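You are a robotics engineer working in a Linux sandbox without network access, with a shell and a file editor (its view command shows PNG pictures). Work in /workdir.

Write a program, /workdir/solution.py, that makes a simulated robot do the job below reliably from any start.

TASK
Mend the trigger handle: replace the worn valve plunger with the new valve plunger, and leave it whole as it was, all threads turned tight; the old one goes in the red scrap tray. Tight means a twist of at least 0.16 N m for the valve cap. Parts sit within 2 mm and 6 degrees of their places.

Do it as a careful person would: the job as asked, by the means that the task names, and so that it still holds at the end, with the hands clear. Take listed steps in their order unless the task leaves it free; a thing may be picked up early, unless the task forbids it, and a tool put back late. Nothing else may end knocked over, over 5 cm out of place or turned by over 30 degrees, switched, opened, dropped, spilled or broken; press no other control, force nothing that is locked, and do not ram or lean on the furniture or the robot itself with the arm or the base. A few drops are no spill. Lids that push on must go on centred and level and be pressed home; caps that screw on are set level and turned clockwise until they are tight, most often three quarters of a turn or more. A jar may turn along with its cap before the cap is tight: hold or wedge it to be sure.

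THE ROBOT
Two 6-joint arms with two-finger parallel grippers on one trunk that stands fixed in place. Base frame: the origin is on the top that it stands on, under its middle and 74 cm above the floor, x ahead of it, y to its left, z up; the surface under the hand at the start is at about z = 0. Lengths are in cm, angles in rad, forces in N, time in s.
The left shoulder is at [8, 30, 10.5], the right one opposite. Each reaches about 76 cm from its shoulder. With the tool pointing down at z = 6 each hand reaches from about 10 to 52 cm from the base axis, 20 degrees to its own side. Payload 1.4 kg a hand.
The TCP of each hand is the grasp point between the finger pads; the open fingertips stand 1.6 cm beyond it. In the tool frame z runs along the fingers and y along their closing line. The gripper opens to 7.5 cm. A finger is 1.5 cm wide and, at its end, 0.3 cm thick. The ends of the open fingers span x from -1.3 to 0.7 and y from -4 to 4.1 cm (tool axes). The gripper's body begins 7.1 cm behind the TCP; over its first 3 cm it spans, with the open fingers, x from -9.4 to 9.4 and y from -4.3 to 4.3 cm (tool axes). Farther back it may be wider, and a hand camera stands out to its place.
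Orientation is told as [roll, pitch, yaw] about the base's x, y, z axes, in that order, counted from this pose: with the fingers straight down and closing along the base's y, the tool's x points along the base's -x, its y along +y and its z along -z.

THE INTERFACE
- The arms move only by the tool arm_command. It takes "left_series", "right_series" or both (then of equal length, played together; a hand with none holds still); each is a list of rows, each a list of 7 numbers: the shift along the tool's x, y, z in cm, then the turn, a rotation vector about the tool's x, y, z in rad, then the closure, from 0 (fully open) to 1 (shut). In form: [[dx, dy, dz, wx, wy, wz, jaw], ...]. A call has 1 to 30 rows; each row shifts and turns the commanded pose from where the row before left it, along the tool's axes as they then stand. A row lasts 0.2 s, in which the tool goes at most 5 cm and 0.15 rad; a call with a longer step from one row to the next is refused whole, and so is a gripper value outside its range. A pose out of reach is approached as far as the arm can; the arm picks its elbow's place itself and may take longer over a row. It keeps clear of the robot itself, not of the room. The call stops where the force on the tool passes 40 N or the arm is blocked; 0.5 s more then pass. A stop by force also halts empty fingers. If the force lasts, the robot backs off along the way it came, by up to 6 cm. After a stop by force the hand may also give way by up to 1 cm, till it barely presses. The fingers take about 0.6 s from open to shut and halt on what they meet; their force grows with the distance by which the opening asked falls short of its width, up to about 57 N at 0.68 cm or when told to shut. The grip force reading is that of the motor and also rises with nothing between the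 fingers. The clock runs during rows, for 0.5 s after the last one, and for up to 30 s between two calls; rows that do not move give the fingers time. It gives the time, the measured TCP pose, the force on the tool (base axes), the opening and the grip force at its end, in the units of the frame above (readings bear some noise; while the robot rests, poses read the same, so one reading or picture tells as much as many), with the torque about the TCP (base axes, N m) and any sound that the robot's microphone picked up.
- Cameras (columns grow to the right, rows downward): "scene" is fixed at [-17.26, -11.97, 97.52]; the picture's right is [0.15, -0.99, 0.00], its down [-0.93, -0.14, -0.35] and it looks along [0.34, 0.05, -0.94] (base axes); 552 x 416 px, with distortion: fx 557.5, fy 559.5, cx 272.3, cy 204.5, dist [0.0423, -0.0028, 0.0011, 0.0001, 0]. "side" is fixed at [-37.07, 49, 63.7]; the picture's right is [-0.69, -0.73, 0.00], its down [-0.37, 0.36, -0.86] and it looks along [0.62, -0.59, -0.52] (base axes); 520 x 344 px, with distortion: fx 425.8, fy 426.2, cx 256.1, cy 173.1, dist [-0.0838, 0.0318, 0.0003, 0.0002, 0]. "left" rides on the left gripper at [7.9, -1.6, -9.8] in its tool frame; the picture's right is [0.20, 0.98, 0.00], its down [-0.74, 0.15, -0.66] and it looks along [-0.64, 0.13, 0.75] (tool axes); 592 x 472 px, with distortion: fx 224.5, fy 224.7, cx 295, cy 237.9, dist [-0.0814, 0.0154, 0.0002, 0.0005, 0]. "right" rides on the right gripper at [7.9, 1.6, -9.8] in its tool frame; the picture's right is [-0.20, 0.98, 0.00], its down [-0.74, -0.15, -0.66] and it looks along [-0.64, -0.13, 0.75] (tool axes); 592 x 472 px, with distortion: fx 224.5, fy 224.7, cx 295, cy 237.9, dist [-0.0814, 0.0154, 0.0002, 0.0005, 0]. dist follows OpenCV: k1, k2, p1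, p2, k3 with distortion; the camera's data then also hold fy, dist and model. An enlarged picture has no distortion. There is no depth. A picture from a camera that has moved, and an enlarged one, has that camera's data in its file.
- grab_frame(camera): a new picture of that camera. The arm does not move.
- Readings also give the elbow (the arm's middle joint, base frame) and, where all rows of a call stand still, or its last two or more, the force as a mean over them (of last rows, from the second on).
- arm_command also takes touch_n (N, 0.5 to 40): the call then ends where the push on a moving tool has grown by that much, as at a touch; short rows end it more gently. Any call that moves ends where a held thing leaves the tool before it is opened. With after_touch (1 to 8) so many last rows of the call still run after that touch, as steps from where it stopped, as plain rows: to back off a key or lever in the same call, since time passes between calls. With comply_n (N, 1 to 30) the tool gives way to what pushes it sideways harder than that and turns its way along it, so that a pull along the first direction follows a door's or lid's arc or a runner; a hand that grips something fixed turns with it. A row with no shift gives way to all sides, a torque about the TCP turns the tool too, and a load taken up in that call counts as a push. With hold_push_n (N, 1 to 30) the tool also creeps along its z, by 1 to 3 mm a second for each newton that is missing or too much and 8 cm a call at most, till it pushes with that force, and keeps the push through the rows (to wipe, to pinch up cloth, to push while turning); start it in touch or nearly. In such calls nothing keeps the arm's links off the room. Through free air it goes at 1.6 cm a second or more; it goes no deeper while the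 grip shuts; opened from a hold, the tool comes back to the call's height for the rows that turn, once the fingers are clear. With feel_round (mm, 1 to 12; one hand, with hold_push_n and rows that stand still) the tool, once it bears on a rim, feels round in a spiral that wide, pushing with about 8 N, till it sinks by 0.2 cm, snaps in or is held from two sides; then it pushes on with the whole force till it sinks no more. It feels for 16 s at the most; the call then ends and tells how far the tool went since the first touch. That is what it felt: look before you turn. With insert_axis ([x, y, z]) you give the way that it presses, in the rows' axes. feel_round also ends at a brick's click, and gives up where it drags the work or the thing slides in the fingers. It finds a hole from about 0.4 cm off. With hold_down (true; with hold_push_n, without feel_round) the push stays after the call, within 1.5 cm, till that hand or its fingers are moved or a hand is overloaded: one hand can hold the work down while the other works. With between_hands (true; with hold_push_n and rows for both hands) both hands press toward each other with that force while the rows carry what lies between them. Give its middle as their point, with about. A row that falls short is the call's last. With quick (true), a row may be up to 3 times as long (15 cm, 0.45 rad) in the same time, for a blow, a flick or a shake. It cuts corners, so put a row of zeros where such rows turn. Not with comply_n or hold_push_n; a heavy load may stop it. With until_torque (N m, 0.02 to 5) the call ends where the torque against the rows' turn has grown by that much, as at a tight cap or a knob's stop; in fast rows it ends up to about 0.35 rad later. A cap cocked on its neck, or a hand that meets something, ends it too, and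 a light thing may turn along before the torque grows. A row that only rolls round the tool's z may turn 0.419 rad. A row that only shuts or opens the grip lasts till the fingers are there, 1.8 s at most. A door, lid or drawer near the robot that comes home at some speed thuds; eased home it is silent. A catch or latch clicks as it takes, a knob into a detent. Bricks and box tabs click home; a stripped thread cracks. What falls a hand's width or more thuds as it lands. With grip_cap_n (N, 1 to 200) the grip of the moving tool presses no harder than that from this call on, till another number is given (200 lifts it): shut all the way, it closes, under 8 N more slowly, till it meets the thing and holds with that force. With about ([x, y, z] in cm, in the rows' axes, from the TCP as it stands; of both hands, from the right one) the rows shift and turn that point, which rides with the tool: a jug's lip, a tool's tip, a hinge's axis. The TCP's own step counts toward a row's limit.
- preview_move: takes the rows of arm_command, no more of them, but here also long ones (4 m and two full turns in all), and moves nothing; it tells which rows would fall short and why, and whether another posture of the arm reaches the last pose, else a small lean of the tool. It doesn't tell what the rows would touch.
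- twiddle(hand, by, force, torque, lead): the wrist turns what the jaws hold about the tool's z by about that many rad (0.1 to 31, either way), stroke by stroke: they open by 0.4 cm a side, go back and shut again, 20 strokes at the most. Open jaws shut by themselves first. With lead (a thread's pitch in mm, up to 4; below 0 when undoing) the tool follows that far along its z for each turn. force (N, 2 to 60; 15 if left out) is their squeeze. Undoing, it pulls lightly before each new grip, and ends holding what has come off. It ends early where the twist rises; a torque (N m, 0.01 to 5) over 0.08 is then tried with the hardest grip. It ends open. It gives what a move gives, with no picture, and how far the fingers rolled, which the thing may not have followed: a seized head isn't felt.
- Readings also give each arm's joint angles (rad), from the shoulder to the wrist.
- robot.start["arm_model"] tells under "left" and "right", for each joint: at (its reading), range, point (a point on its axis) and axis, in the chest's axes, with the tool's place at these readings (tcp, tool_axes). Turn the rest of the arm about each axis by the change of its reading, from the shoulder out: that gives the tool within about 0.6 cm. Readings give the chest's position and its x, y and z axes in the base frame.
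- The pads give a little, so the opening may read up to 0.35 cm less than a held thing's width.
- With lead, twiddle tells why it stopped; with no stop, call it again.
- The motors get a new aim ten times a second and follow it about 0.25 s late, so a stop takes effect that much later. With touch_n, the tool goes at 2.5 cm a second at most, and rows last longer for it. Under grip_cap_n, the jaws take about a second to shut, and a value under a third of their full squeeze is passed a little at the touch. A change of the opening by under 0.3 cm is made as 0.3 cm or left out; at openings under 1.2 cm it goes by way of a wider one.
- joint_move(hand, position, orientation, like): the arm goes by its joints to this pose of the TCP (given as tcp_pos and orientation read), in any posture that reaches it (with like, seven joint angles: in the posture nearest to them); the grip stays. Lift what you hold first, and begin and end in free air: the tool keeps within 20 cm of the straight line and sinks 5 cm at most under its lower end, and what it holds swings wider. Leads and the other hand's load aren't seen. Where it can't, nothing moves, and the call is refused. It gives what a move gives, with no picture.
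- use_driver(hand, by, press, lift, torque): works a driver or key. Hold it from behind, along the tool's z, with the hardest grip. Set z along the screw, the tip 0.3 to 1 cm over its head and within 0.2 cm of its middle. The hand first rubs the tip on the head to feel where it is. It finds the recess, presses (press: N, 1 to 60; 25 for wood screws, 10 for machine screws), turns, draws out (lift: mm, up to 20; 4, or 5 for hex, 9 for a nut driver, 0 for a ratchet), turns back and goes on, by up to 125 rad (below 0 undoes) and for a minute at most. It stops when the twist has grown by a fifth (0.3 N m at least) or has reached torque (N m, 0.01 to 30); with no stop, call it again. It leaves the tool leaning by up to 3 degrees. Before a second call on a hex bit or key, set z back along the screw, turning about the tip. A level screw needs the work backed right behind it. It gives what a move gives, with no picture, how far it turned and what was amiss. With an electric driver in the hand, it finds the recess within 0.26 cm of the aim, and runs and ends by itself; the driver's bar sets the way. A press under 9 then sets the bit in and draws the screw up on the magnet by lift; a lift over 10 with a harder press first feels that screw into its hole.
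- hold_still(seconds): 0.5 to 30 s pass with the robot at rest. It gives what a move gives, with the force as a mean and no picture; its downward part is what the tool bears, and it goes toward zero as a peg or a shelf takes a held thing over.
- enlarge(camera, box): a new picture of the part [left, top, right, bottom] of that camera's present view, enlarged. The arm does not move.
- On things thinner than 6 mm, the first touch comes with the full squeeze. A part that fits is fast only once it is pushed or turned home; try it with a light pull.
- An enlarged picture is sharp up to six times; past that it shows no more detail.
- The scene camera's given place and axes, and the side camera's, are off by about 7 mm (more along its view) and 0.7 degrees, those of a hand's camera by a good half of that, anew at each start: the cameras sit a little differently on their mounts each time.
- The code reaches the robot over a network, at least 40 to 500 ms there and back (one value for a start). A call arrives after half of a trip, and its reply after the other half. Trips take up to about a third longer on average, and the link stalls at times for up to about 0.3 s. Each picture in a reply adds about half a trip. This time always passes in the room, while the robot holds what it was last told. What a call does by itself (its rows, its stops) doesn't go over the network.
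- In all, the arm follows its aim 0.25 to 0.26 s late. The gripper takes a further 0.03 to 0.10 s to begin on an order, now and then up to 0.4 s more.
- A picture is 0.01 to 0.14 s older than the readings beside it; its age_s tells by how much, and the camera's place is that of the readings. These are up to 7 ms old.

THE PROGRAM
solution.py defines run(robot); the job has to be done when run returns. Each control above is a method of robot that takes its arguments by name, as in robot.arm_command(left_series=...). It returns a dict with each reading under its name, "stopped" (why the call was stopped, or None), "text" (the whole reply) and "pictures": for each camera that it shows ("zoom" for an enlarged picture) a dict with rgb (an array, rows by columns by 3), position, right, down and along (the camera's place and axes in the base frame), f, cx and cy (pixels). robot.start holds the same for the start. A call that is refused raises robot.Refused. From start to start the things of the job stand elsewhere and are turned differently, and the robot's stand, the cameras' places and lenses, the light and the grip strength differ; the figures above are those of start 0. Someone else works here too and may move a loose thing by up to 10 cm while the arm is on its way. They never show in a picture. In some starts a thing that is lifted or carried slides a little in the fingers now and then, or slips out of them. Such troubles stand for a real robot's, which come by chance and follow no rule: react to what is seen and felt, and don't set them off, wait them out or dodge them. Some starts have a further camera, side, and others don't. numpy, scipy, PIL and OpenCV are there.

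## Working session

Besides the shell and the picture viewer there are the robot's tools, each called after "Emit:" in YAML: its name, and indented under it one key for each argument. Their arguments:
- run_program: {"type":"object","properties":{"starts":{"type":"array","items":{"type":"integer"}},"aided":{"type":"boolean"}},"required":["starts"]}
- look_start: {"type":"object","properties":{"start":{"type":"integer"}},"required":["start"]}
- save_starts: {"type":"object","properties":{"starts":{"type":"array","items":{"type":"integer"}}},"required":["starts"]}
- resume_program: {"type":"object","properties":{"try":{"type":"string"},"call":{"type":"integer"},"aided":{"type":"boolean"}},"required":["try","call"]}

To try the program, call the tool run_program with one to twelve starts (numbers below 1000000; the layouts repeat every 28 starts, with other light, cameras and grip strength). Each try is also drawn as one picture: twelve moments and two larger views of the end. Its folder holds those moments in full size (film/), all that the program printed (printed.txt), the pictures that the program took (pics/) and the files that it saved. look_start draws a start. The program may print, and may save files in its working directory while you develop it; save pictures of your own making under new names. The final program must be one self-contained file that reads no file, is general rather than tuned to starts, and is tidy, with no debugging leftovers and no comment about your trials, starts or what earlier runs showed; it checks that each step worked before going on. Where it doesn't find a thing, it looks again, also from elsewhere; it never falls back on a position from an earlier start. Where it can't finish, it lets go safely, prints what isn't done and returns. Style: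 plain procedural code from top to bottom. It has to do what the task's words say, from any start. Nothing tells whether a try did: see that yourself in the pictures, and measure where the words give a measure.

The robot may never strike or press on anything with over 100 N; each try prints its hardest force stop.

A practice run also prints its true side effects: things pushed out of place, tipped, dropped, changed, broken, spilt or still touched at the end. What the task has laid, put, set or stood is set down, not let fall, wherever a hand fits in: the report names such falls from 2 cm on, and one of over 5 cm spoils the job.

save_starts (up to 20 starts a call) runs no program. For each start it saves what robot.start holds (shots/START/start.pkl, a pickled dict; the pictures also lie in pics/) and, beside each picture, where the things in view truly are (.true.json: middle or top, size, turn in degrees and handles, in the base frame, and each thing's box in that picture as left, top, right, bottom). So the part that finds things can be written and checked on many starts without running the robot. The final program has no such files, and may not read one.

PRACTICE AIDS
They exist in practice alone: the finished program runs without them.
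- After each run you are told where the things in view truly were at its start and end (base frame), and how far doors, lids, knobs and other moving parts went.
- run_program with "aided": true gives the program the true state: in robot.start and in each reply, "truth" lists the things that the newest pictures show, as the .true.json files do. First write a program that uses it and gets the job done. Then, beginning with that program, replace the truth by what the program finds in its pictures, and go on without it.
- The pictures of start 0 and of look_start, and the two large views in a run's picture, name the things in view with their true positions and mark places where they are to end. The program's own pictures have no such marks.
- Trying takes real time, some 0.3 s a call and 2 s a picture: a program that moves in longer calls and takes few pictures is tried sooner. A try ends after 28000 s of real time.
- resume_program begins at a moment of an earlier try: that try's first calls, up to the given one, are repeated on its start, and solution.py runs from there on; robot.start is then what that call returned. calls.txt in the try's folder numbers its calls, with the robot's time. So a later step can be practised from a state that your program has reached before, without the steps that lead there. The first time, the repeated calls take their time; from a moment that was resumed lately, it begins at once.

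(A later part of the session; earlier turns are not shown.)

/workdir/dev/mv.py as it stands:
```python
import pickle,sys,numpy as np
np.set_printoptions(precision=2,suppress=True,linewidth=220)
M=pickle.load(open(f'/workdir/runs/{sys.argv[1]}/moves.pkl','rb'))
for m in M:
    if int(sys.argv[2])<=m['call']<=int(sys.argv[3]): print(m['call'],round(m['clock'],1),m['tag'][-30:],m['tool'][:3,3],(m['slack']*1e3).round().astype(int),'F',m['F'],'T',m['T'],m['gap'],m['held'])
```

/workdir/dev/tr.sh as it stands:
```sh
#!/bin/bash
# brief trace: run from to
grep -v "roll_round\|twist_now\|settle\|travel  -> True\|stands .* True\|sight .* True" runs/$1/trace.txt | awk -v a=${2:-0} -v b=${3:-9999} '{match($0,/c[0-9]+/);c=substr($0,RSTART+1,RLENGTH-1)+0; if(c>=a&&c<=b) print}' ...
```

```bash
cd /workdir && cat src/f_find.py; cat dev/harness.py
```

```text
# ---------------------------------------------------------------- finding the small parts

def laid_flat(view, height):
    """For each cell of the bench at a height: its row and column in the view, and whether that shows it well."""
    local = carry(inverse(view.pose), BENCH + height * UP)
    row, column, seen = pixel_index(view, to_pixels(view, local))
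    steep = np.linalg.norm(local, axis=-1) < 2.4 * (view.pose[2, 3] - height)
    return row, column, seen & steep & (local[..., 2] < view.robot[row, column])


def keep(job, views):
    """Keep views for finding small parts, and note where they show the bare bench."""
    for view in views:
        row, column, seen = laid_flat(view, 0)
        job.bare = job.bare | seen & (colour_maps(view)[row, column, GREEN] > 0.3)
    job.views += views
    return views


def disc(radius):
    return cv2.getStructuringElement(cv2.MORPH_ELLIPSE, (2 * int(radius / CELL) + 1,) * 2)


def specks(job, view, name):
    """Small things in a view that stand out from the green bench: how like the part each is, and its place."""
    radius, height = PARTS[name].radius, PARTS[name].height
    row, column, seen = laid_flat(view, height / 2)
    colours = smoothed(view, 0.6)[row, column]
    green = (colour_maps(view)[row, column, GREEN] > 0.3) & seen
    tint = np.clip(colours @ MIXES[UNGREEN] / 2 + 128, 0, 255).astype(np.uint8)
    around = cv2.medianBlur(tint, int(4 * (radius + 0.5) / CELL) | 1)
    excess = (tint.astype(np.float32) - around) * seen
    _, labels, sizes, _ = cv2.connectedComponentsWithStats(
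        cv2.morphologyEx((excess > 14).astype(np.uint8), cv2.MORPH_CLOSE, disc(0.6)))
    known = [box for other, (_, boxes) in obstacles(job).items() if other != name for box in boxes]
    shares = sizes[:, cv2.CC_STAT_AREA] * CELL ** 2 / (2 * radius * height)
    found = []
    for label in np.flatnonzero((shares > 0.12) & (shares < 2.5) & (sizes[:, 2:4].max(1) * CELL < 2.5 * height)):
        speck = labels == label
        place = BENCH[speck].mean(0)
        if box_distance(known, place + UP) < 0.5:
            continue
        rim = cv2.dilate(speck.astype(np.uint8), disc(2.5)) > cv2.dilate(speck.astype(np.uint8), disc(1))
        gold = np.percentile(colours[speck] @ [1, 0, -1], 85)
        hue = ramp(-gold, -25, -10) if name == "spring" else ramp(gold, -5, 60 if name == "cap" else 30)
        hue *= ramp(-colour_maps(view)[row[speck], column[speck], RED].mean(), -0.4, -0.1)
        likeness = ramp(green[rim & seen].mean(), 0.5, 0.95) * ramp(excess[speck].max(), 14, 35) * hue
        if likeness > 0.1:
            found.append((likeness * ramp(shares[label], 0, 0.5), place))
    return found


def stances(job, hold, spot, lift, ignore, bare=None):
    """The ways to have a part upright at a spot and lifted over it, as (cost, the part's pose), the best first."""
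    arm, found = job.arm, []
    for roll in np.linspace(-1.6, 1.6, 17):
        pose = frame(spot, turn([0, 0, bearing(arm, spot) + roll]))
        tool = pose @ inverse(hold)
        low = reach(arm, tool)
        high = None if low is None else leaned(arm, raised(tool, lift), low)
        if high is not None:
            cost, room = crowding(job, [low, high], 0, ignore, bare=bare)
            lean = np.linalg.norm(rotvec(tool[:3, :3].T @ tool_pose(arm.true, high)[:3, :3]))
            if room.min() > -0.4:
                found.append((cost.sum() + 0.1 * roll ** 2 + (lean if spot[2] < 1 else 20 * lean), pose))
    return sorted(found, key=lambda stance: stance[0])


def gripping(point, yaw, lean):
    """The tool with its pads at a point, the fingers leaning so far from straight down toward the yaw."""
    return frame(point, turn([0, 0, yaw]) @ turn([0, -lean, 0]) @ DOWN) @ frame(-PAD)


def hold_of(name, lean):
    """A standing part's pose in the tool frame when the fingers, with this lean, grip it."""
    return inverse(gripping(PARTS[name].grip * UP, 0, lean))


def lookout(job, spot, height=11, aside=0.0):
    """Go where the hand's camera has a spot on the bench in sight; False where there is no such place."""
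    arm, options = job.arm, []
    for roll, back, lean in lattice([0, -0.7, 0.7, -1.4, 1.4], [0, 4, 10], [0, 0.3]):
        ahead = turn([0, 0, bearing(arm, spot) + roll])[:, 0]
        posture = leaned(arm, aimed(arm, spot * [1, 1, 0] + height * UP - back * ahead, roll, lean))
        if posture is not None:
            cost, room = crowding(job, posture)
            if room[0] > 0.5:
                options.append((cost[0] + 0.2 * (roll - aside) ** 2 + 0.1 * back + lean, posture))
    return any(travel(job, posture) for _, posture in sorted(options, key=lambda option: option[0])[:2])


def see_part(job, name, guess, spread):
    """A part's fit in an enlarged view, where it is within the spreads (x, y, z, two tilts) of the guess."""
    view = look_closely(job, carry(guess, PARTS[name].height / 2 * UP), 6.5 + 4 * spread[0])
    return view and fit_part(view, name, guess, np.array(spread))


def make_out(job, name, place):
    """The pose of a part that stands or lies where the hand's camera has a speck, or None."""
    middle = place + PARTS[name].height / 2 * UP
    view = look_closely(job, middle, 9)
    standing = view and fit_part(view, name, frame(place), np.array([0.6, 0.6, 0.3, 0.02, 0.02]))
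    if standing:
        return frame(standing.pose[:3, 3])
    fallen = view and fit_fallen(view, name, on_level(view, project(view, middle), PARTS[name].radius)[0])
    return fallen.pose if fallen else None


def lies(job, name):
    return job.places[name][2, 2] < 0.7


def stands(job, name):
    """Whether the hand's camera shows a part standing at its noted place, which is then set right."""
    fit = see_part(job, name, frame(job.places[name][:3, 3]), [0.4, 0.4, 0.25, 0.02, 0.02])
    if fit:
        job.places[name] = frame(fit.pose[:3, 3])
    return bool(fit)


def sight(job, name):
    """Look for a part on the bench near its noted place, and note its pose; False if it is not there."""
    if not lies(job, name) and stands(job, name):
        return True
    spot, (view,) = job.places[name][:3, 3], keep(job, [look(job)])
    found = [(likeness, np.linalg.norm(place - spot), place) for likeness, place in specks(job, view, name)]
    near = [(distance / 10 - likeness, place) for likeness, distance, place in found if distance < 12]
    for _, place in sorted(near, key=lambda speck: speck[0])[:2]:
        pose = make_out(job, name, place)
        if pose is not None:
            job.places[name] = pose
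            return True
    return False


def likeliest(job, name, ruled_out):
    """The place that the recent views together make likeliest for a part, with its score."""
    found, best = [], (0, None)
    for view in job.views:
        if name not in view.specks:
            view.specks[name] = specks(job, view, name)
        found += view.specks[name]
    for _, place in found:
        near = np.array([(likeness, *other) for likeness, other in found if np.linalg.norm(other - place) < 2.5])
        score = np.linalg.norm(near[:, 0])
        if score > best[0] and all(np.linalg.norm(place - other) > 3 for other in ruled_out):
            best = score, np.average(near[:, 1:], 0, near[:, 0])
    return best


def sweep_spots(job, first):
    """Spots from which the hand's camera covers the bench within the arm's reach, those near the first one first."""
    foot = job.arm.true.points[0] * [1, 1, 0]
    spots = [foot + radius * turn([0, 0, angle])[:, 0]
             for radius, count in ((14, 4), (28, 6), (42, 7)) for angle in np.linspace(-1.4, 1.4, count)]
    return sorted(spots, key=lambda spot: np.linalg.norm(spot - first))


def search(job, name):
    """Find a part on the bench: go and look where the views suggest it, and take more views where they do not."""
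    last = job.places.pop(name, job.places["handle"])[:3, 3]
    ruled_out, spots = [], sweep_spots(job, last)
    while len(ruled_out) < 12:
        score, place = likeliest(job, name, ruled_out)
        if score > (0.55 if spots else 0.2):
            job.places[name] = frame(place)
            if any(lookout(job, place, 11, aside) and sight(job, name) for aside in (0, 1.4)[:1 + (score > 0.8)]):
                return
            ruled_out.append(place)
            del job.places[name]
        elif not spots:
            break
        elif lookout(job, spots.pop(0), 15):
            keep(job, [look(job, camera) for camera in [job.arm.hand, *job.cameras[:len(spots) % 2]]])
    raise Unfinished(f"the {name} was not found")


def fresh_views(job):
    """New views from all cameras, in place of those kept so far."""
    job.views = []
    return keep(job, [look(job, camera) for camera in [job.arm.hand, *job.cameras]])


def find(job, name):
    """Make sure of a part's pose: look for it where it was last, and then everywhere."""
    if not (name in job.places and lookout(job, job.places[name][:3, 3]) and sight(job, name)):
        fresh_views(job)
        search(job, name)


def find_tray(job):
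    """Note where the tray stands now, from new views; more are taken as long as they do not show it."""
    spots = sweep_spots(job, job.places.get("tray", job.places["handle"])[:3, 3])
    while True:
        place, score = locate(fresh_views(job), TRAY_PROBES, 2)
        if score > 0.5:
            job.places["tray"] = flat(*place)
            return
        while spots and not lookout(job, spots[0], 15):
            del spots[0]
        if not spots:
            raise Unfinished("the scrap tray was not found")
        del spots[0]


def in_tray(job):
    """Whether something small is to be seen on the tray's floor, from one side or another."""
    floor = carry(job.places["tray"], lattice(np.arange(-5.5, 5.6, CELL), np.arange(-3.5, 3.6, CELL), [0.8]))
    for aside in (None, 1.4, -1.4):
        if aside is None or lookout(job, job.places["tray"][:3, 3], 14, aside):
            view = look(job)
            row, column, seen = pixel_index(view, project(view, floor))
            seen &= view.robot[row, column] > 500
            other = seen & (colour_maps(view)[row, column, RED] < 0.2)
            if 1 < other.sum() * CELL ** 2 < 0.35 * seen.sum() * CELL ** 2:
                return True
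    return False


def bare_map(job, spot=UP, radius=0.0):
    """For each cell of the bench, how far round it the views have shown green; close to a spot all counts as bare."""
    bare = job.bare | (np.linalg.norm(BENCH - spot, axis=-1) < radius)
    bare = cv2.morphologyEx(bare.astype(np.uint8), cv2.MORPH_CLOSE, disc(0.3))
    return cv2.distanceTransform(bare, cv2.DIST_L2, 5) * CELL


def bare_spots(job):
    """Places on the bench with nothing but green to be seen round them, the handiest first."""
    room, spots = bare_map(job)[::8, ::8].ravel(), BENCH[::8, ::8].reshape(-1, 3)
    for name, (_, boxes) in obstacles(job).items():
        room = np.minimum(room, box_distance(boxes, spots) - (2 if name in PARTS or name == "leaflet" else 0))
    radius = np.linalg.norm(spots - job.arm.true.points[0] * [1, 1, 0], axis=1)
    cost = 0.05 * np.linalg.norm(spots - job.valve, axis=1) + 0.08 * np.abs(radius - 23)
    cost += 0.5 * np.maximum(6 - room, 0)
    order = np.argsort(cost)
    return spots[order[(room[order] > 3) & (np.abs(radius[order] - 28) < 12)]]


def survey(job):
    """Find the leaflet, the handle and the tray, and take the arm that is nearer to the valve."""
    views = {name: make_view(picture) for name, picture in job.robot.start["pictures"].items()}
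    for view in views.values():
        view.robot = robot_depth(view, [job.arm, job.other])
    job.views = [views[name] for name in job.cameras]
    good_views, all_views = list(job.views), list(views.values())
    for swing in (-0.6, -0.6, 0.6, 0.6, 0, 0, None):
        for name, marks, pitch, among, least in (("leaflet", LEAFLET_PROBES, 3, all_views, 0.45),
                                                 ("handle", HANDLE_PROBES, 1, good_views, 0.45),
                                                 ("tray", TRAY_PROBES, 2, good_views, 0.5)):
            place, score = locate(among, marks, pitch)
            if score > least:
                job.places[name] = flat(*place)
        if "handle" in job.places:
            break
        if swing is None:
            raise Unfinished("the trigger handle was not found")
        job.arm, job.other = job.other, job.arm
        lookout(job, job.arm.true.points[0] + 18 * turn([0, 0, swing])[:, 0], 20)
        good_views = all_views = fresh_views(job)
    if (job.places["handle"][1, 3] > 0) != (job.arm.hand == "left"):
        job.arm, job.other = job.other, job.arm


# ================= development harness =================
import pickle,time,traceback,sys,functools
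np.set_printoptions(precision=2,suppress=True,linewidth=220)
LOG=[];DEV=SimpleNamespace(truth={},now={},clock=0,job=None,tag='',calls=0,depth=0,stack=[])
class Spy:
    def __init__(s,robot): s._r=robot;s.start=robot.start;s.Refused=robot.Refused;s.see(robot.start)
    def see(s,r):
        DEV.clock=r.get('clock',DEV.clock);DEV.reply=r
        if 'truth' in r and r.get('pictures'):
            DEV.now={t['name']:t for t in r['truth'] if 'centre' in t};DEV.truth.update(DEV.now)
        if r is not s.start:
            ex=[l for l in r['text'].split('\n') if l and l.split(':')[0] not in r and not l.startswith('truth') and 'joints allow' not in l]
            if ex and not r.get('pictures'): P('   !!',ex)
    def __getattr__(s,k):
        def f(**a):
            r=getattr(s._r,k)(**a);DEV.calls+=1;s.see(r)
            if k=='joint_move': P('RESYNC')
            return r
        return f
TRACE=open('trace.txt','w');_print=print
def P(*a): _print(f'[{DEV.clock:.0f}s c{DEV.calls}]'+' '*len(DEV.stack),*a,file=TRACE,flush=True)
def print(*a,**k): _print(*a,**k);P(*a)
def brief(x):
    if isinstance(x,np.ndarray) and x.shape==(4,4): return f'{x[:3,3]} tilt{np.degrees(x[:2,2]).round(1)}'
    if isinstance(x,(float,np.floating)): return f'{x:.2f}'
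    if isinstance(x,(tuple,list)): return '('+', '.join(brief(y) for y in x)+')'
    return str(x)
def state(job):
    a=job.arm;t=tool_now(a)
    return f'tcp {brief(t)} slack {(slack_of(a)*1e3).round().astype(int)} gap {a.gap}'+(f' foot {brief(t@a.hold)}' if a.held else '')
TN={'cap':'valve cap','spring':'valve spring','new plunger':'new valve plunger','worn plunger':'worn valve plunger'}
def true_of(name):
    t=DEV.now.get(TN[name]);return f"TRUE {t['centre']} tilt {t.get('tilt')} z {t.get('foot_top_z')}" if t else ''
_look=look
def look(job,camera=None,box=None):
    v=_look(job,camera,box);a=job.arm
    LOG.append(dict(tag='/'.join(DEV.stack),cam=camera or a.hand,box=box,jpg=cv2.imencode('.png',v.rgb)[1],pose=v.pose.copy(),lens=v.lens,dist=v.dist,angles=a.angles.copy(),heading=a.heading.copy(),slack=slack_of(a),tcp=a.tcp.copy(),true=a.true,camera=a.camera,gap=a.gap,held=a.held,hold=a.hold,truth=DEV.now,clock=DEV.clock,call=DEV.calls,places=dict(job.places),stack=list(job.stack),tool=tool_now(a)))
    return v
MOVES=[];_note=note
def note(job,reply):
    a=job.arm;before=a.angles;cmd=a.command
    try: return _note(job,reply)
    finally: MOVES.append(dict(tag='/'.join(DEV.stack),clock=DEV.clock,call=DEV.calls,before=before,q=a.angles,slack=slack_of(a),band=a.band.copy(),F=a.force,T=a.torque,gap=a.gap,held=a.held,tool=tool_now(a)))
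_fit_part=fit_part
def fit_part(view,name,guess,spread,lowest=0.0):
    f=_fit_part(view,name,guess,spread);LOG[-1].setdefault('fits',[]).append(dict(name=name,guess=guess,spread=spread,lowest=lowest,fit=f))
    P('fit',name,f'share {f.share:.2f} n {f.fitting} at {brief(f.pose)} d {(f.pose-guess)[:3,3]}' if f else 'NONE',true_of(name));return f
_fit_fallen=fit_fallen
def fit_fallen(view,name,spot):
    f=_fit_fallen(view,name,spot);P('fallen',name,f'share {f.share:.2f} at {brief(f.pose)}' if f else 'NOT',true_of(name));return f
def trace(name,show_state=False,enter=False):
    fn=globals()[name]
    def w(job,*a,**k):
        DEV.job=job;args=' '.join(brief(x) for x in a if not(isinstance(x,np.ndarray) and x.shape in((4,4),(6,))))
        if enter: P('>',name,args);snap(job)
        DEV.stack.append(name)
        try: r=fn(job,*a,**k)
        finally: DEV.stack.pop()
        P(name,args,'->',brief(r),state(job) if show_state else '');return r
    globals()[name]=w
def snap(job):
    d={k:v for k,v in vars(job).items() if k!='robot'}
    d['views']=[SimpleNamespace(**{**vars(v),'maps':None}) for v in job.views]
    d['start']={k:v for k,v in job.robot.start.items()}
    pickle.dump(d,open(f'job_{DEV.calls}.pkl','wb'))
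for _n in('search','unscrew','park','take_from_valve','take_from_bench','scrap','insert','screw_down','stand_up','after_slip','find'):
    if _n in globals(): trace(_n,enter=True)
for _n in('settle','lower','stir','close_on','travel','roll_round'): trace(_n,True)
for _n in('lookout','sight','stands','crowded','stroke_range','twist_now','in_tray'): trace(_n)
_cal=calibrate
def calibrate(job):
    DEV.stack.append('cal');P({k:step_of(v)[[0,1,5]] for k,v in job.places.items()});_cal(job);DEV.stack.pop();a=job.arm
    P('cal',a.hand,np.degrees(a.read.zero-a.true.zero).round(1),'H',step_of(job.places['handle'])[[0,1,5]],true_of('cap'))
_run=run
def run(robot):
    try: _run(Spy(robot))
    except Exception: traceback.print_exc(file=sys.stdout)
    pickle.dump(LOG,open('log.pkl','wb'));pickle.dump(MOVES,open('moves.pkl','wb'));P('END')

def restore(robot,run_name,call):
    d=pickle.load(open(f'/workdir/runs/{run_name}/job_{call}.pkl','rb'));now=robot.start
    robot.start=d.pop('start',None) or pickle.load(open(f"/workdir/shots/{run_name.split('start')[1]}/start.pkl",'rb'))
    job=SimpleNamespace(robot=robot,**d);DEV.calls=call;before=job.arm.tcp;take_readings(job.arm,now);P('restored, off by',(job.arm.tcp-before)[:3,3]);return job
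def catch_up(job,run_name,call):
    """bring a restored job's arm to the state after a later call"""
    m=[m for m in pickle.load(open(f'/workdir/runs/{run_name}/moves.pkl','rb')) if m['call']<=call][-1];a=job.arm
    a.command=tool_pose(a.read,m['q']+m['slack']);a.band=m['band'];a.held=m['held'];a.jaw=1.0 if m['gap']<2.95 else round(1-m['gap']/7.5,3);DEV.calls=call
```

```bash
cd /workdir && dev/tr.sh 032_start873 128 175 150
```

```text
[250s c128] lower 1.20 -1.50 0.40 -> -0.79 tcp [ 8.48 51.24 4.51] tilt[0.1 0.4] gap 0.76 foot [ 8.45 51.32 -0.39] tilt[ 0.1 -0.3]
[255s c132] in_tray -> True 
[255s c132] scrap worn plunger -> True 
[255s c132] > take_from_bench new plunger
[267s c135] fit new plunger share 0.87 n 146 at [6.3 3.72 0.01] tilt[0.4 0.5] d [ 0.08 0.24 -0.01] 
[269s c137] fit new plunger share 0.92 n 155 at [6.42 3.76 0.11] tilt[0.4 0.4] d [0.12 0.04 0.09] 
[271s c139] RESYNC
[273s c141] RESYNC
[274s c143] RESYNC
[276s c145] RESYNC
[278s c147] RESYNC
[279s c149] RESYNC
[281s c151] RESYNC
[282s c152] > find new plunger
[287s c153] lookout [6.42 3.76 0.11] -> True 
[287s c154] fit new plunger NONE 
[287s c154] stands new plunger -> False 
[287s c156] fit new plunger NONE 
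[287s c156] fallen new plunger NOT 
[287s c156] sight new plunger -> False 
[287s c159] > search new plunger
[292s c160] lookout [5.92 4.19 0. ] 11 0 -> True 
[292s c161] fit new plunger NONE 
[292s c161] stands new plunger -> False 
[292s c163] fit new plunger NONE 
[292s c163] fallen new plunger NOT 
[292s c164] fit new plunger NONE 
[292s c164] fallen new plunger NOT 
[292s c164] sight new plunger -> False 
[301s c165] lookout [ 9.16 -5.38 0. ] 11 0 -> True 
[301s c166] fit new plunger NONE 
[301s c166] stands new plunger -> False 
[301s c168] fit new plunger NONE 
[301s c168] fallen new plunger NOT 
[301s c169] fit new plunger NONE 
[301s c169] fallen new plunger NOT 
[301s c169] sight new plunger -> False 
[310s c170] lookout [11. 2.09 0. ] 15 -> True 
[312s c172] lookout [ 8.62 15.89 0. ] 15 -> True 
[316s c175] lookout [13.54 -5.58 0. ] 11 0 -> True 
```

```bash
cd /workdir && awk '{match($0,/c[0-9]+/);c=substr($0,RSTART+1,RLENGTH-1)+0; if(c>=133&&c<=153) print}' runs/032_start873/trace.txt | cut -c1-200; python dev/mv.py 032_start873 133 153 | cut -c1-220; cat dev/t61.py
```

```text
[267s c134]  travel  -> True tcp [ 6.57  3.6  10.03] tilt[-16.3   2.8] slack [  1  21 -30  -7 -14  14] gap 3.17
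[267s c135]   fit new plunger share 0.87 n 146 at [6.3  3.72 0.01] tilt[0.4 0.5] d [ 0.08  0.24 -0.01] 
[267s c135]  stands new plunger -> True 
[269s c137]   fit new plunger share 0.92 n 155 at [6.42 3.76 0.11] tilt[0.4 0.4] d [0.12 0.04 0.09] 
[269s c137]  stands new plunger -> True 
[271s c139]  RESYNC
[273s c141]   RESYNC
[274s c143]   RESYNC
[276s c145]   RESYNC
[278s c147]   RESYNC
[279s c149]   RESYNC
[281s c151]   RESYNC
[281s c151]  settle 0.08 -> 1.18 tcp [6.71 3.48 6.07] tilt[-16.2   2.4] slack [0 0 0 0 0 0] gap 3.17
[282s c152]  > find new plunger
[287s c153]    travel  -> True tcp [12.93 11.6  10.81] tilt[-0.1  0.4] slack [  6 -12  11  18  11 -21] gap 3.17
[287s c153]   lookout [6.42 3.76 0.11] -> True 
133 256.0 take_from_bench [ 8.49 51.37  9.86] [  4 -13 -15   9   2  11] F [ 0.  -0.1 -3.4] T [ 0.08 -0.01 -0.04] 3.17 None
134 266.6 take_from_bench/travel [ 6.57  3.6  10.03] [  1  21 -30  -7 -14  14] F [-1.6  5.6 -2.2] T [ 0.11 -0.07 -0.11] 3.17 None
136 268.9 take_from_bench [6.65 3.78 6.3 ] [ -7  20  24 -32 -19 -18] F [-1.2 -1.   2.5] T [ 0.13 -0.07  0.05] 3.17 None
138 270.2 take_from_bench [6.64 3.84 6.17] [-10  36  55 -81 -18 -15] F [-0.9 -0.4  2.6] T [ 0.16 -0.06  0.07] 3.17 None
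139 271.0 take_from_bench [6.62 3.84 6.2 ] [-11  37  55 -82 -18 -15] F [-1.3  0.1 -0.2] T [ 0.01 -0.03 -0.01] 3.17 None
140 271.9 take_from_bench/settle [6.62 3.71 6.13] [ -9  36  55 -76 -17  -2] F [ 0.8 -1.6  2.3] T [ 0.1   0.02 -0.01] 3.17 None
141 272.7 take_from_bench/settle [6.61 3.72 6.15] [ -9  37  55 -76 -17  -2] F [ 0.4  0.4 -1. ] T [0.   0.01 0.02] 3.17 None
142 273.5 take_from_bench/settle [6.69 3.62 6.1 ] [ -8  35  55 -71 -18  -1] F [ 0.  -0.4  3.1] T [ 0.09 -0.02  0.06] 3.17 None
143 274.3 take_from_bench/settle [6.67 3.61 6.12] [ -9  35  57 -72 -18   0] F [-0.1 -0.1  0.4] T [ 0.   -0.03 -0.03] 3.17 None
144 275.3 take_from_bench/settle [6.72 3.53 6.06] [ -8  37  53 -65 -18  -2] F [-0.3 -1.3  2.5] T [0.07 0.02 0.  ] 3.17 None
145 276.1 take_from_bench/settle [6.7  3.55 6.09] [ -8  37  53 -66 -16  -2] F [-0.3 -0.6 -0.5] T [ 0.   -0.04  0.  ] 3.17 None
146 276.9 take_from_bench/settle [6.7  3.49 6.06] [ -9  36  54 -63 -17  -2] F [ 0.1 -1.6  0.9] T [0.07 0.04 0.03] 3.17 None
147 277.7 take_from_bench/settle [6.7  3.51 6.07] [ -9  37  53 -64 -17  -2] F [-0.6  1.7 -0.1] T [ 0.01 -0.01 -0.01] 3.17 None
148 278.6 take_from_bench/settle [6.72 3.48 6.05] [ -8  37  52 -61 -17  -1] F [ 0.2 -2.5  1.7] T [ 0.06  0.04 -0.01] 3.17 None
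149 279.4 take_from_bench/settle [6.69 3.5  6.06] [ -9  37  53 -63 -18  -2] F [-1.6  0.9  0.4] T [ 0.    0.02 -0.01] 3.17 None
150 280.2 take_from_bench/settle [6.73 3.45 6.05] [ -8  36  54 -62 -17   0] F [ 0.  -1.5  1.4] T [0.04 0.01 0.01] 3.17 None
151 281.1 take_from_bench/settle [6.71 3.48 6.07] [ -9  36  55 -64 -18   0] F [-0.8 -0.4  0.4] T [0.01 0.02 0.02] 3.17 None
152 282.3 take_from_bench [6.75 3.26 6.9 ] [ -3 -17 -18  15   1  -3] F [-1.2  0.1 -3.2] T [-0.08 -0.01  0.  ] 3.17 None
153 286.7 from_bench/find/lookout/travel [12.93 11.6  10.81] [  6 -12  11  18  11 -21] F [ 2.  -3.8  1.9] T [-0.07  0.06  0.09] 3.17 None
import sys
exec(open('/workdir/dev/ld.py').read())
run=sys.argv[1];calls=[int(c) for c in sys.argv[2:]]
L=log_of(run);ims=[]
for e in L:
    if e['call'] in calls:
        im=e['view'].rgb[:,:,::-1].copy();im=cv2.resize(im,(444,354),interpolation=cv2.INTER_AREA)
        cv2.putText(im,f"c{e['call']} {e['tag'][-30:]}",(4,16),0,.5,(255,255,255),1);ims.append(im)
sheet(ims,4)
```

```bash
cd /workdir && ls runs/032_start873 | head -30; sed -n 136,142p runs/032_start873/calls.txt | cut -c1-400; python dev/t61.py 032_start873 135 137 154 155 156 157 158 159 161 162 163 164
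```

```text
calls.txt
film
film.png
job_106.pkl
job_116.pkl
job_132.pkl
job_152.pkl
job_159.pkl
job_18.pkl
job_20.pkl
job_228.pkl
job_236.pkl
job_286.pkl
job_307.pkl
job_320.pkl
job_338.pkl
job_347.pkl
job_363.pkl
job_72.pkl
job_84.pkl
job_93.pkl
log.pkl
moves.pkl
pics
printed.txt
solution.py
trace.txt
136 268.9 s arm_command
137 269.1 s enlarge
138 270.2 s arm_command
139 271.0 s joint_move
140 271.9 s arm_command
141 272.7 s joint_move
142 273.5 s arm_command
```

View /workdir/dev/m.png

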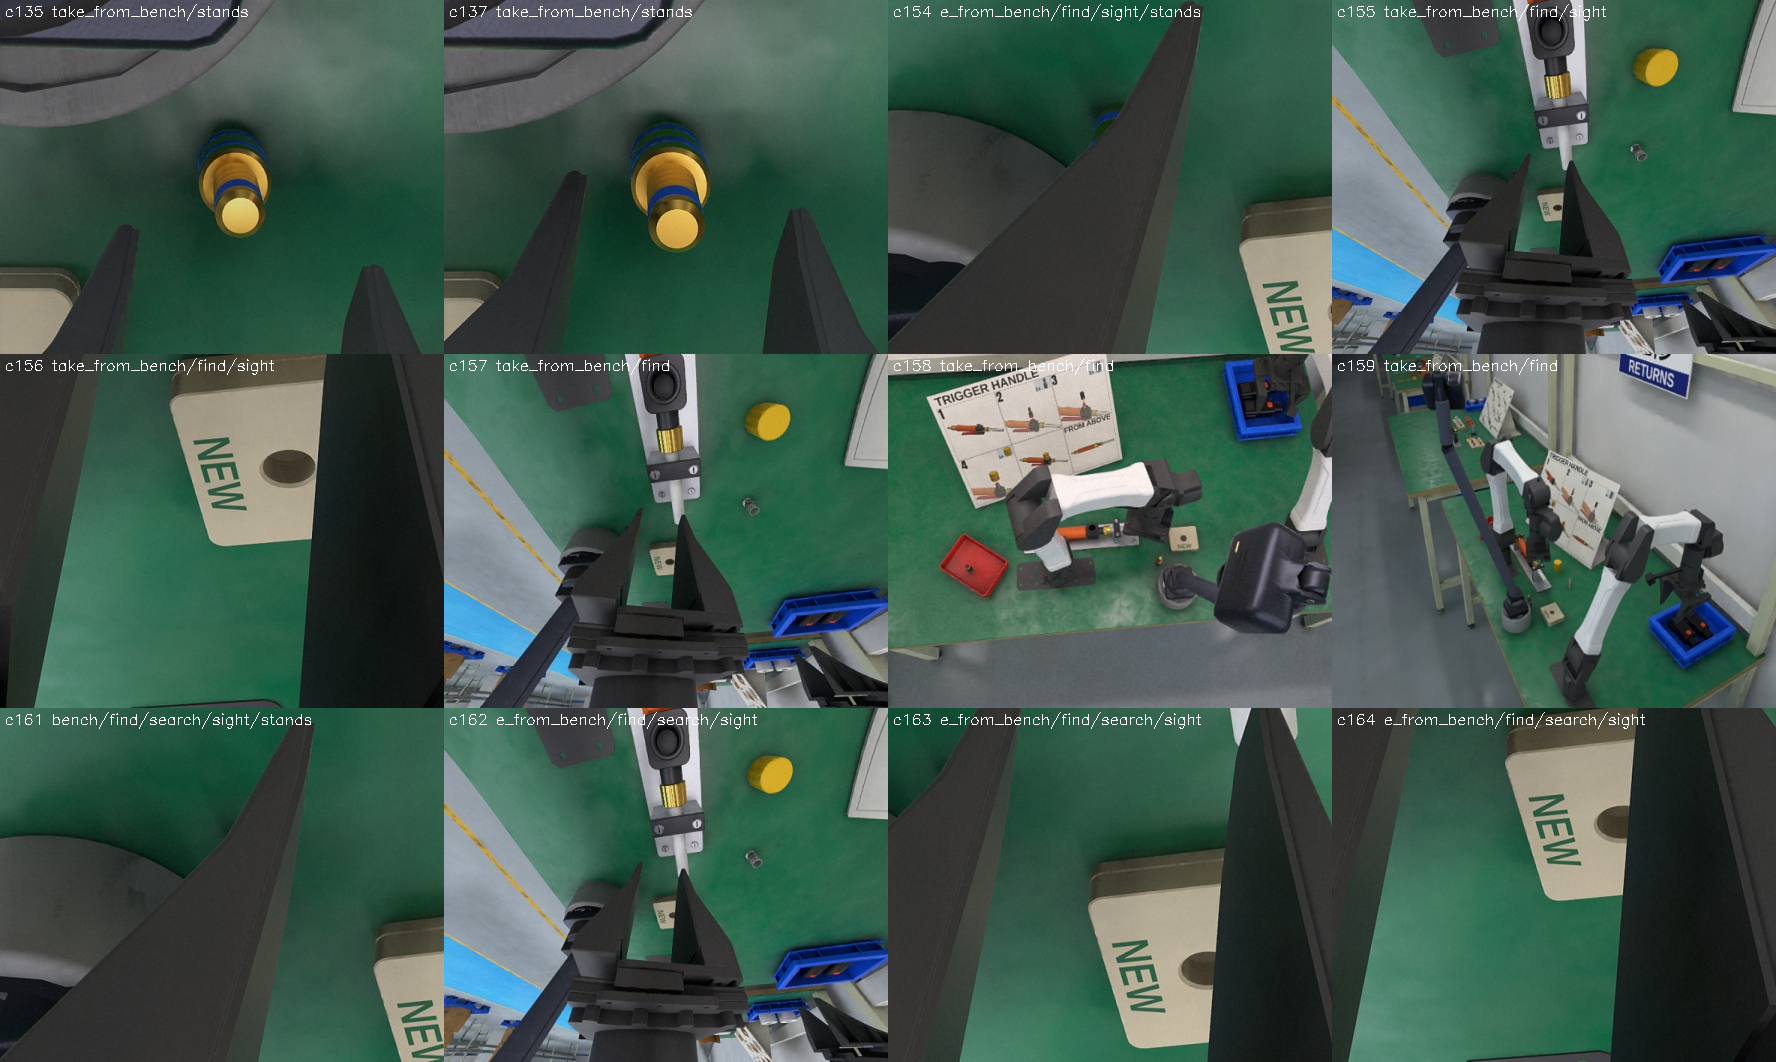

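```bash
cd /workdir && awk '{match($0,/c[0-9]+/);c=substr($0,RSTART+1,RLENGTH-1)+0; if(c>=205&&c<=216||c>=226&&c<=229||c>=268&&c<=287) print}' runs/032_start873/trace.txt | cut -c1-170 | grep -v "NONE\|NOT"; cat dev/ld.py; sed -n 1,200p src/a_base.py
```

```text
[378s c205]     stands new plunger -> False 
[378s c208]     fit new plunger share 0.79 n 132 at [6.36 3.6  0.05] tilt[0.1 0.7] d [-0.02 -0.07  0.05] 
[378s c208]    sight new plunger -> True 
[378s c208]   search new plunger -> None 
[378s c208]  find new plunger -> None 
[386s c210]  travel  -> True tcp [ 6.62  3.67 10.11] tilt[-16.6   3. ] slack [ -2 -20  12  13 -14  19] gap 3.17
[386s c211]   fit new plunger share 0.86 n 145 at [6.29 3.84 0.09] tilt[0.3 0.3] d [-0.08  0.24  0.04] 
[386s c211]  stands new plunger -> True 
[388s c213]   fit new plunger share 0.92 n 155 at [6.29 3.75 0.11] tilt[0.3 0.4] d [ 0.01 -0.09  0.01] 
[388s c213]  stands new plunger -> True 
[390s c215]  RESYNC
[400s c227]   RESYNC
[400s c227]  settle 0.08 -> 1.20 tcp [6.65 3.49 6.09] tilt[-16.6   2.3] slack [0 0 0 0 0 0] gap 3.17
[402s c228]  > find new plunger
[406s c229]    travel  -> True tcp [12.75 11.46 11.06] tilt[-0.1 -0.1] slack [  6 -17  18  13  14 -18] gap 3.17
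[406s c229]   lookout [6.29 3.75 0.11] -> True 
[465s c268]     stands new plunger -> False 
[465s c271]     fit new plunger share 0.79 n 133 at [6.45 3.63 0.01] tilt[-0.1  0.8] d [-0.04 -0.04  0.01] 
[465s c271]    sight new plunger -> True 
[465s c271]   search new plunger -> None 
[465s c271]  find new plunger -> None 
[473s c273]  travel  -> True tcp [ 6.67  3.56 10.16] tilt[-16.4   2.7] slack [ -8 -24  22 -16 -18  18] gap 3.17
[477s c276]  RESYNC
[478s c278]   RESYNC
[480s c280]   RESYNC
[483s c283]  settle 0.08 -> 0.08 tcp [6.66 3.59 4.83] tilt[-16.7   2.7] slack [-6 16 16  5 -2 15] gap 3.17
[489s c285]  close_on new plunger 5.30 -> True tcp [6.68 3.66 9.88] tilt[-16.8   3.1] slack [ -3 -21 -21  21   5 -12] gap 0.76 foot [6.5  3.72 5.15] tilt[ 0.1 -0. ]
[489s c286]  fit new plunger share 0.92 n 92 at [6.36 3.8  5.04] tilt[ 0.7 -0.4] d [-0.14  0.07 -0.12] 
[489s c286] take_from_bench new plunger -> None 
[489s c286] > insert new plunger
[494s c287]  travel  -> True tcp [14.15 20.17 12.65] tilt[12.6 10. ] slack [  5  -8  12  19  17 -20] gap 0.76 foot [14.38 20.27  7.8 ] tilt[0.  0.3]
import glob,pickle,sys,time,os
sys.path.insert(0,'/workdir/dev');from lay import truth as TR
for _f in sorted(glob.glob('/workdir/src/*.py')): exec(compile(open(_f).read(),_f,'exec'))
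np.set_printoptions(precision=2,suppress=True,linewidth=200)
def start_of(s): return pickle.load(open(f'/workdir/shots/{s}/start.pkl','rb'))
def sheet(ims,cols,out='/workdir/dev/m.png'):
    w=max(i.shape[1] for i in ims);h=max(i.shape[0] for i in ims);T=[np.pad(i,((0,h-i.shape[0]),(0,w-i.shape[1]),(0,0))) for i in ims]
    while len(T)%cols: T.append(0*T[0])
    cv2.imwrite(out,np.vstack([np.hstack(T[i:i+cols]) for i in range(0,len(T),cols)]))
def drawfit(view,model,pose,S=1):
    im=cv2.resize(view.rgb[:,:,::-1],None,fx=S,fy=S,interpolation=cv2.INTER_CUBIC).copy()
    e=model(carry(inverse(pose),view.pose[:3,3]));u,n,seen=edge_pixels(view,pose,e)
    for p,s in zip(u,seen):
        if abs(p).max()<2000: cv2.circle(im,tuple(np.round((p+.5)*S-.5).astype(int).tolist()),1,(255,0,255) if s else (0,255,255),-1)
    return im
def log_of(run):
    L=pickle.load(open(f'/workdir/runs/{run}/log.pkl','rb'))
    for e in L:
        e['view']=SimpleNamespace(rgb=cv2.imdecode(e['jpg'],1),pose=e['pose'].copy(),lens=e['lens'],dist=e['dist'],maps=None,robot=None,grip=None,specks={})
    return L
def refine(items,model_of,g,steps,spread_g=None,rounds=5,widths=(2,1.5),extra=None):
    """items: namespaces view,image,pose,prior,spread,grain,arg ; model_of(g,arg)->model(eye). BA over dict g (keys in steps)."""
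    keys=list(steps);g0=dict(g)
    for it in range(rounds):
        H=np.diag([1/steps[k]**2 for k in keys]);b=-H@np.array([g[k]-g0[k] for k in keys]);n=0;tot=0;rs=[]
        for d in items:
            m=model_of(g,d.arg);f=fit_edges(d.view,d.image,m,d.pose,d.prior,d.spread,widths,d.grain);d.pose=f.pose;d.fit=f
            if f.share<getattr(d,'least',.5): continue
            eye=carry(inverse(d.pose),d.view.pose[:3,3]);E=m(eye);u,nr,seen=edge_pixels(d.view,d.pose,E)
            ms,fo=find_edges(d.image,u,nr,E,widths[-1],d.grain);ok=fo&seen;t=u+nr*ms[:,None]
            def res(E,pose): return np.r_[((project(d.view,carry(pose,E[ok,:3]))-t[ok])*nr[ok]).sum(1)/d.grain/.5,step_of(inverse(d.prior)@pose)/d.spread]
            r=res(E,d.pose);Jg=[]
            for k in keys:
                E2=model_of({**g,k:g[k]+1e-4},d.arg)(eye)
                Jg.append((res(E2,d.pose)-r)/1e-4 if len(E2)==len(E) else 0*r)
            Jg=np.array(Jg).T;Jp=np.array([(res(E,d.pose@nudge(s))-r)/1e-4 for s in 1e-4*np.eye(6)]).T
            K=np.eye(len(MIXES))[E[ok,9].astype(int)];nb=len(MIXES)
            Jp=np.vstack([np.c_[Jp,np.vstack([K,np.zeros((6,nb))])],np.c_[np.zeros((nb,6)),2*np.eye(nb)]]);Jg=np.vstack([Jg,np.zeros((nb,len(keys)))]);r=np.r_[r,np.zeros(nb)]
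            w=np.r_[1/np.sqrt(1+(r[:ok.sum()]/1.0)**2),np.ones(6+nb)];Jg*=w[:,None];Jp*=w[:,None];r=r*w
            Q=lambda X:X-Jp@np.linalg.lstsq(Jp,X,rcond=None)[0]
            H+=Jg.T@Q(Jg);b-=Jg.T@Q(r);n+=1;tot+=f.share
        dx=np.linalg.solve(H,b)
        for k,v in zip(keys,dx): g[k]+=v
        print(it,n,round(tot/max(n,1),3),'maxstep',np.abs(dx).max().round(3),flush=True)
    print({k:round(float(v),3) for k,v in g.items()});print('sd',dict(zip(keys,np.sqrt(np.diag(np.linalg.inv(H))).round(3).tolist())))
    return g
def recal(run,s,verbose=False):
    """calibrate again from a log, as the program would; returns arm, other, handle, log"""
    L=log_of(run);h=L[0]['cam'];st=start_of(s);a=make_arm(st,h);o=make_arm(st,'left' if h=='right' else 'right');cam0=a.camera;H=L[0]['places']['handle'];exp=step_of(H)[[0,1,5]];S=[];pics=[st['pictures'][h]]
    for e in L:
        if e['tag']!='cal' or e['box']: continue
        v=e['view'];a.angles=e['angles'];a.heading=e['heading'];pics.append({**pics[0],'rgb':v.rgb});F=fit_fingers(pics,cam0)
        if not S: a.camera=inverse(F.pose)
        v.pose=tool_now(a)@a.camera;v.robot=robot_depth(v,[a,o]);guess=H
        if len(S)<2:
            place,score=locate([v],HANDLE_PROBES,.6,guess[:2,3],8);guess=flat(*place) if score>.4 else guess
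        f=fit_handle(v,guess,rough=len(S)<4)
        if f:
            if verbose: print('   ',round(f.share,2),round(F.share,2),step_of(inverse(guess@frame(9*UP))@f.pose@frame(9*UP))*[1,1,1,57,57,57])
            S.append(make_sighting(a,v,f));a.true,a.camera,H,ms=solve_calibration(a,S,F,exp)
    print(run,len(S),np.degrees(a.read.zero-a.true.zero).round(1),step_of(a.true.tool@inverse(a.read.tool)).round(3),step_of(H)[[0,1,5]],TR(s)['valve cap']['centre'],ms.round(1))
    for e in L:
        a.angles=e['angles'];a.heading=e['heading'];a.gap=e['gap'];e['view'].pose=tool_now(a)@a.camera;e['view'].robot=robot_depth(e['view'],[a,o]);e['tool']=tool_now(a)
    return a,o,H,L
def job_of(run,call):
    d=pickle.load(open(f'/workdir/runs/{run}/job_{call}.pkl','rb'));job=SimpleNamespace(robot=SimpleNamespace(start=d.pop('start')),**d)
    if 'bare' not in d:
        job.bare=False;V=job.views;job.views=[];keep(job,V)
    return job
def rooms_of(job,q,gap=None):
    c,r=arm_spheres(job.arm,q,job.arm.gap if gap is None else gap)
    return {n:(round(float((box_distance(b,c)[0]-r).min()),1),int((box_distance(b,c)[0]-r).argmin())) for n,(m,b) in obstacles(job).items()}
def all_views(job,run,call):
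    a=job.arm;keep=a.angles,a.gap,a.held;V=[]
    for e in log_of(run):
        if e['box'] is None and e['call']<=int(call):
            v=e['view'];a.angles=e['angles'];a.gap=e['gap'];a.held=None
            if e['cam']==a.hand: v.pose=tool_pose(a.true,a.angles)@a.camera
            v.robot=robot_depth(v,[a,job.other]);v.bare=None;V.append(v)
    a.angles,a.gap,a.held=keep
    for v in job.views: v.bare=None
    first=sorted(glob.glob(f'/workdir/runs/{run}/job_*.pkl'),key=lambda f:int(f.split('_')[-1][:-4]))[0]
    V0=pickle.load(open(first,'rb'))['views'][:2]
    for v in V0: v.bare=None
    job.views=V0+V;job.recent=0
"""Mend the trigger handle: change the valve plunger and screw the cap down again.

Lengths are in cm and angles in rad. A pose is a 4 x 4 matrix in the base frame; a posture holds the six joint
angles of an arm. The handle's frame lies on the bench under the valve, with x toward the white tube.
"""
from functools import partial
from itertools import islice, product
from types import SimpleNamespace

import cv2
import numpy as np
from scipy.optimize import least_squares
from scipy.spatial.transform import Rotation

JOINTS = [0, 1, 3, 4, 5, 6]             # the readings that belong to the six real joints
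DOWN = np.diag([-1.0, 1.0, -1.0])       # the tool's axes with the fingers straight down
UP = np.array([0.0, 0.0, 1.0])
PAD = np.array([0.0, 0.0, 1.0])         # the middle of the finger pads in the tool frame
NECK = 6.85                             # the height of the valve's mouth

# Each part's size; the height of its foot in the valve, and from how far over that it settles by itself;
# where, how wide and how hard it is gripped; the turns about its axis at which it looks different, and the
# share of its edges that a picture of it on the bench shows at the least.
PLUNGER = SimpleNamespace(radius=0.75, height=4.5, seat=4.0, leeway=0.45, grip=3.85, width=0.8, force=30,
                          looks=[0], shows=0.52)
PARTS = {"cap": SimpleNamespace(radius=1.5, height=3.2, seat=6.6, leeway=0.35, grip=1.9, width=2.92, force=35,
                                looks=np.radians([0, 10, 20]), shows=0.52),
         "spring": SimpleNamespace(radius=0.7, height=2.6, seat=6.2, leeway=1.0, grip=1.9, width=1.3, force=12,
                                   looks=np.radians(np.arange(0, 360, 36)), shows=0.33),
         "new plunger": PLUNGER, "worn plunger": PLUNGER}


class Unfinished(Exception):
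    """A step could not be done."""


class Slipped(Unfinished):
    """The part has left the fingers."""


# ---------------------------------------------------------------- geometry

def turn(vector):
    return cv2.Rodrigues(np.asarray(vector, float))[0]


def rotvec(matrix):
    return Rotation.from_matrix(matrix).as_rotvec()


def frame(position, axes=np.eye(3)):
    pose = np.eye(4)
    pose[:3, :3], pose[:3, 3] = axes, position
    return pose


def flat(x, y, yaw):
    return frame([x, y, 0], turn([0, 0, yaw]))


def inverse(pose):
    return frame(-pose[:3, :3].T @ pose[:3, 3], pose[:3, :3].T)


def carry(pose, points):
    return np.asarray(points, float) @ pose[:3, :3].T + pose[:3, 3]


def nudge(step):
    """The pose of a small step: three shifts, then a rotation vector."""
    return frame(step[:3], turn(step[3:6]))


def step_of(pose):
    return np.r_[pose[:3, 3], rotvec(pose[:3, :3])]


def raised(pose, height):
    return frame(height * UP) @ pose


def orthonormal(matrix):
    u, _, vt = np.linalg.svd(np.array(matrix, float))
    return u @ vt


def unit(vectors):
    return vectors / np.linalg.norm(vectors, axis=-1, keepdims=True)


def lattice(*axes):
    return np.stack(np.meshgrid(*axes, indexing="ij"), -1).reshape(-1, len(axes)).astype(float)


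def ramp(value, low, high):
    return np.clip((value - low) / (high - low), 0, 1)


def wrap(angle):
    return (angle + np.pi) % (2 * np.pi) - np.pi


# ---------------------------------------------------------------- the arms' kinematics and bulk

def make_chain(zero, points, axes, tool):
    """An arm's joint axes and tool as they stand at the posture called zero."""
    return SimpleNamespace(zero=zero, points=points, axes=axes, tool=tool,
                           cross=np.array([np.cross(np.eye(3), axis) for axis in axes]))


def make_arm(start, hand):
    """An arm has two chains: one that gives its readings, and one, to be calibrated, that gives its true place."""
    model = start["arm_model"][hand]
    chest = frame(start["chest position"], orthonormal(start["chest axes"]).T)
    axes = np.array(model["axis"])[JOINTS] @ chest[:3, :3].T
    chain = make_chain(np.array(model["at"])[JOINTS], carry(chest, np.array(model["point"])[JOINTS]),
                       unit(axes),
                       chest @ frame(model["tcp"], orthonormal(model["tool_axes"]).T))
    arm = SimpleNamespace(hand=hand, read=chain, true=chain, limits=np.array(model["range"])[JOINTS],
                          heading=np.zeros(6), jaw=0.0, held=None, hold=None,
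                          band=np.outer([-1, 1], [0.008, 0.015, 0.017, 0.013, 0.009, 0.013]))
    take_readings(arm, start)
    arm.command = arm.tcp
    arm.camera = inverse(arm.tcp) @ make_view(start["pictures"][hand]).pose
    return arm


def take_readings(arm, reply):
    axes = Rotation.from_euler("xyz", reply[arm.hand + "_orientation"]).as_matrix() @ DOWN
    arm.tcp = frame(reply[arm.hand + "_tcp_pos"], axes)
    arm.reading = {key: reply[arm.hand + name] for key, name in
                   (("position", "_tcp_pos"), ("orientation", "_orientation"), ("like", "_joint angles"))}
    arm.angles = solve(arm.read, arm.tcp, np.array(reply[arm.hand + "_joint angles"])[JOINTS])[0]
    arm.gap = reply[arm.hand + "_finger_gap"]
    arm.force = np.array(reply[arm.hand + "_wrist_force"])
    arm.torque = np.array(reply[arm.hand + "_torque"])


def links(chain, postures):
    """How far each of the six links has moved from where the chain has it, for one posture or many."""
    angle = (np.asarray(postures) - chain.zero)[..., None, None]
    moves = np.zeros(angle.shape[:-2] + (4, 4))
    moves[..., :3, :3] = np.eye(3) + np.sin(angle) * chain.cross + (1 - np.cos(angle)) * (chain.cross @ chain.cross)
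    moves[..., :3, 3] = chain.points - (moves[..., :3, :3] @ chain.points[..., None])[..., 0]
    moves[..., 3, 3] = 1
    for i in range(1, 6):
        moves[..., i, :, :] = moves[..., i - 1, :, :] @ moves[..., i, :, :]
    return moves


def tool_pose(chain, posture):
    return links(chain, posture)[..., 5, :, :] @ chain.tool


def solve(chain, pose, posture):
    """The posture near the given one that has the tool at the pose, and whether there is one."""
    posture = np.array(posture, float)
    for _ in range(40):
        moves = links(chain, posture)
        now = moves[5] @ chain.tool
        error = np.r_[pose[:3, 3] - now[:3, 3], 20 * cv2.Rodrigues(pose[:3, :3] @ now[:3, :3].T)[0].ravel()]
        if np.linalg.norm(error) < 1e-3:
            break
        axes = (moves[:, :3, :3] @ chain.axes[..., None])[..., 0]
        points = (moves[:, :3, :3] @ chain.points[..., None])[..., 0] + moves[:, :3, 3]
        jacobian = np.c_[np.cross(axes, now[:3, 3] - points), 20 * axes].T
        change = np.linalg.solve(jacobian.T @ jacobian + 0.05 * np.eye(6), jacobian.T @ error)
        posture += change * min(1, 0.4 / np.abs(change).max())
    return posture, np.linalg.norm(error) < 0.02


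def gripper_spheres(arm, gap):
    """Spheres (x, y, z, radius) in the tool frame that cover the gripper and its camera."""
    spheres = [(-4.4, 0, -11, 3.4), (-4.4, 0, -16, 3.4), (2, 0, -11.3, 1.2),
               (7.9, 1.6 if arm.hand == "right" else -1.6, -10, 1.9)]
    spheres += [(x, y, -7.3, 1.6) for x in (-8, -4.4, -0.8) for y in (-4, 0, 4)]
    for rise, back in ((0.3, -0.4), (1.6, -1), (3.2, -2.4), (4.8, -4.2), (6.8, -8.4)):
        half = 0.2 + 0.15 * rise
        for x in np.linspace(0.5 - half, back, 2 + int(-back / 2)):
            spheres += [(x, side * (gap / 2 + half), 1.6 - rise, half + 0.1) for side in (-1, 1)]
    return np.array(spheres)


# Where these are among the spheres of an arm.
SHOULDER, UPPER_ARM, HAND, FINGERS = slice(0, 3), slice(2, 10), slice(19, None), slice(32, None)


def arm_spheres(arm, postures, gap):
    """Centres (posture, sphere, xyz) and radii of spheres that cover the arm and, last, what it holds."""
    chain = arm.true
    shoulder, elbow, wrist, swivel = chain.points[1:5]
    top = elbow + 5.8 * np.cross(wrist - elbow, chain.axes[2]) / np.linalg.norm(wrist - elbow)
    hand = gripper_spheres(arm, gap)
    if arm.held:
        part = PARTS[arm.held]
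        axis = carry(arm.hold, lattice([0], [0], np.linspace(part.radius, part.height - part.radius, 3)))
        hand = np.vstack([hand, np.c_[axis, [part.radius] * 3]])
    groups = [(1, [(*shoulder + side * chain.axes[1], 2) for side in (-3.5, 3.5)]),
              (1, [(*shoulder + t * (elbow - shoulder), 3.4) for t in np.linspace(0, 0.85, 7)] + [(*elbow, 5)]),
              (2, [(*top + t * (wrist - top), 3.6) for t in np.linspace(0, 1, 7)] + [(*top, 5)]),
```

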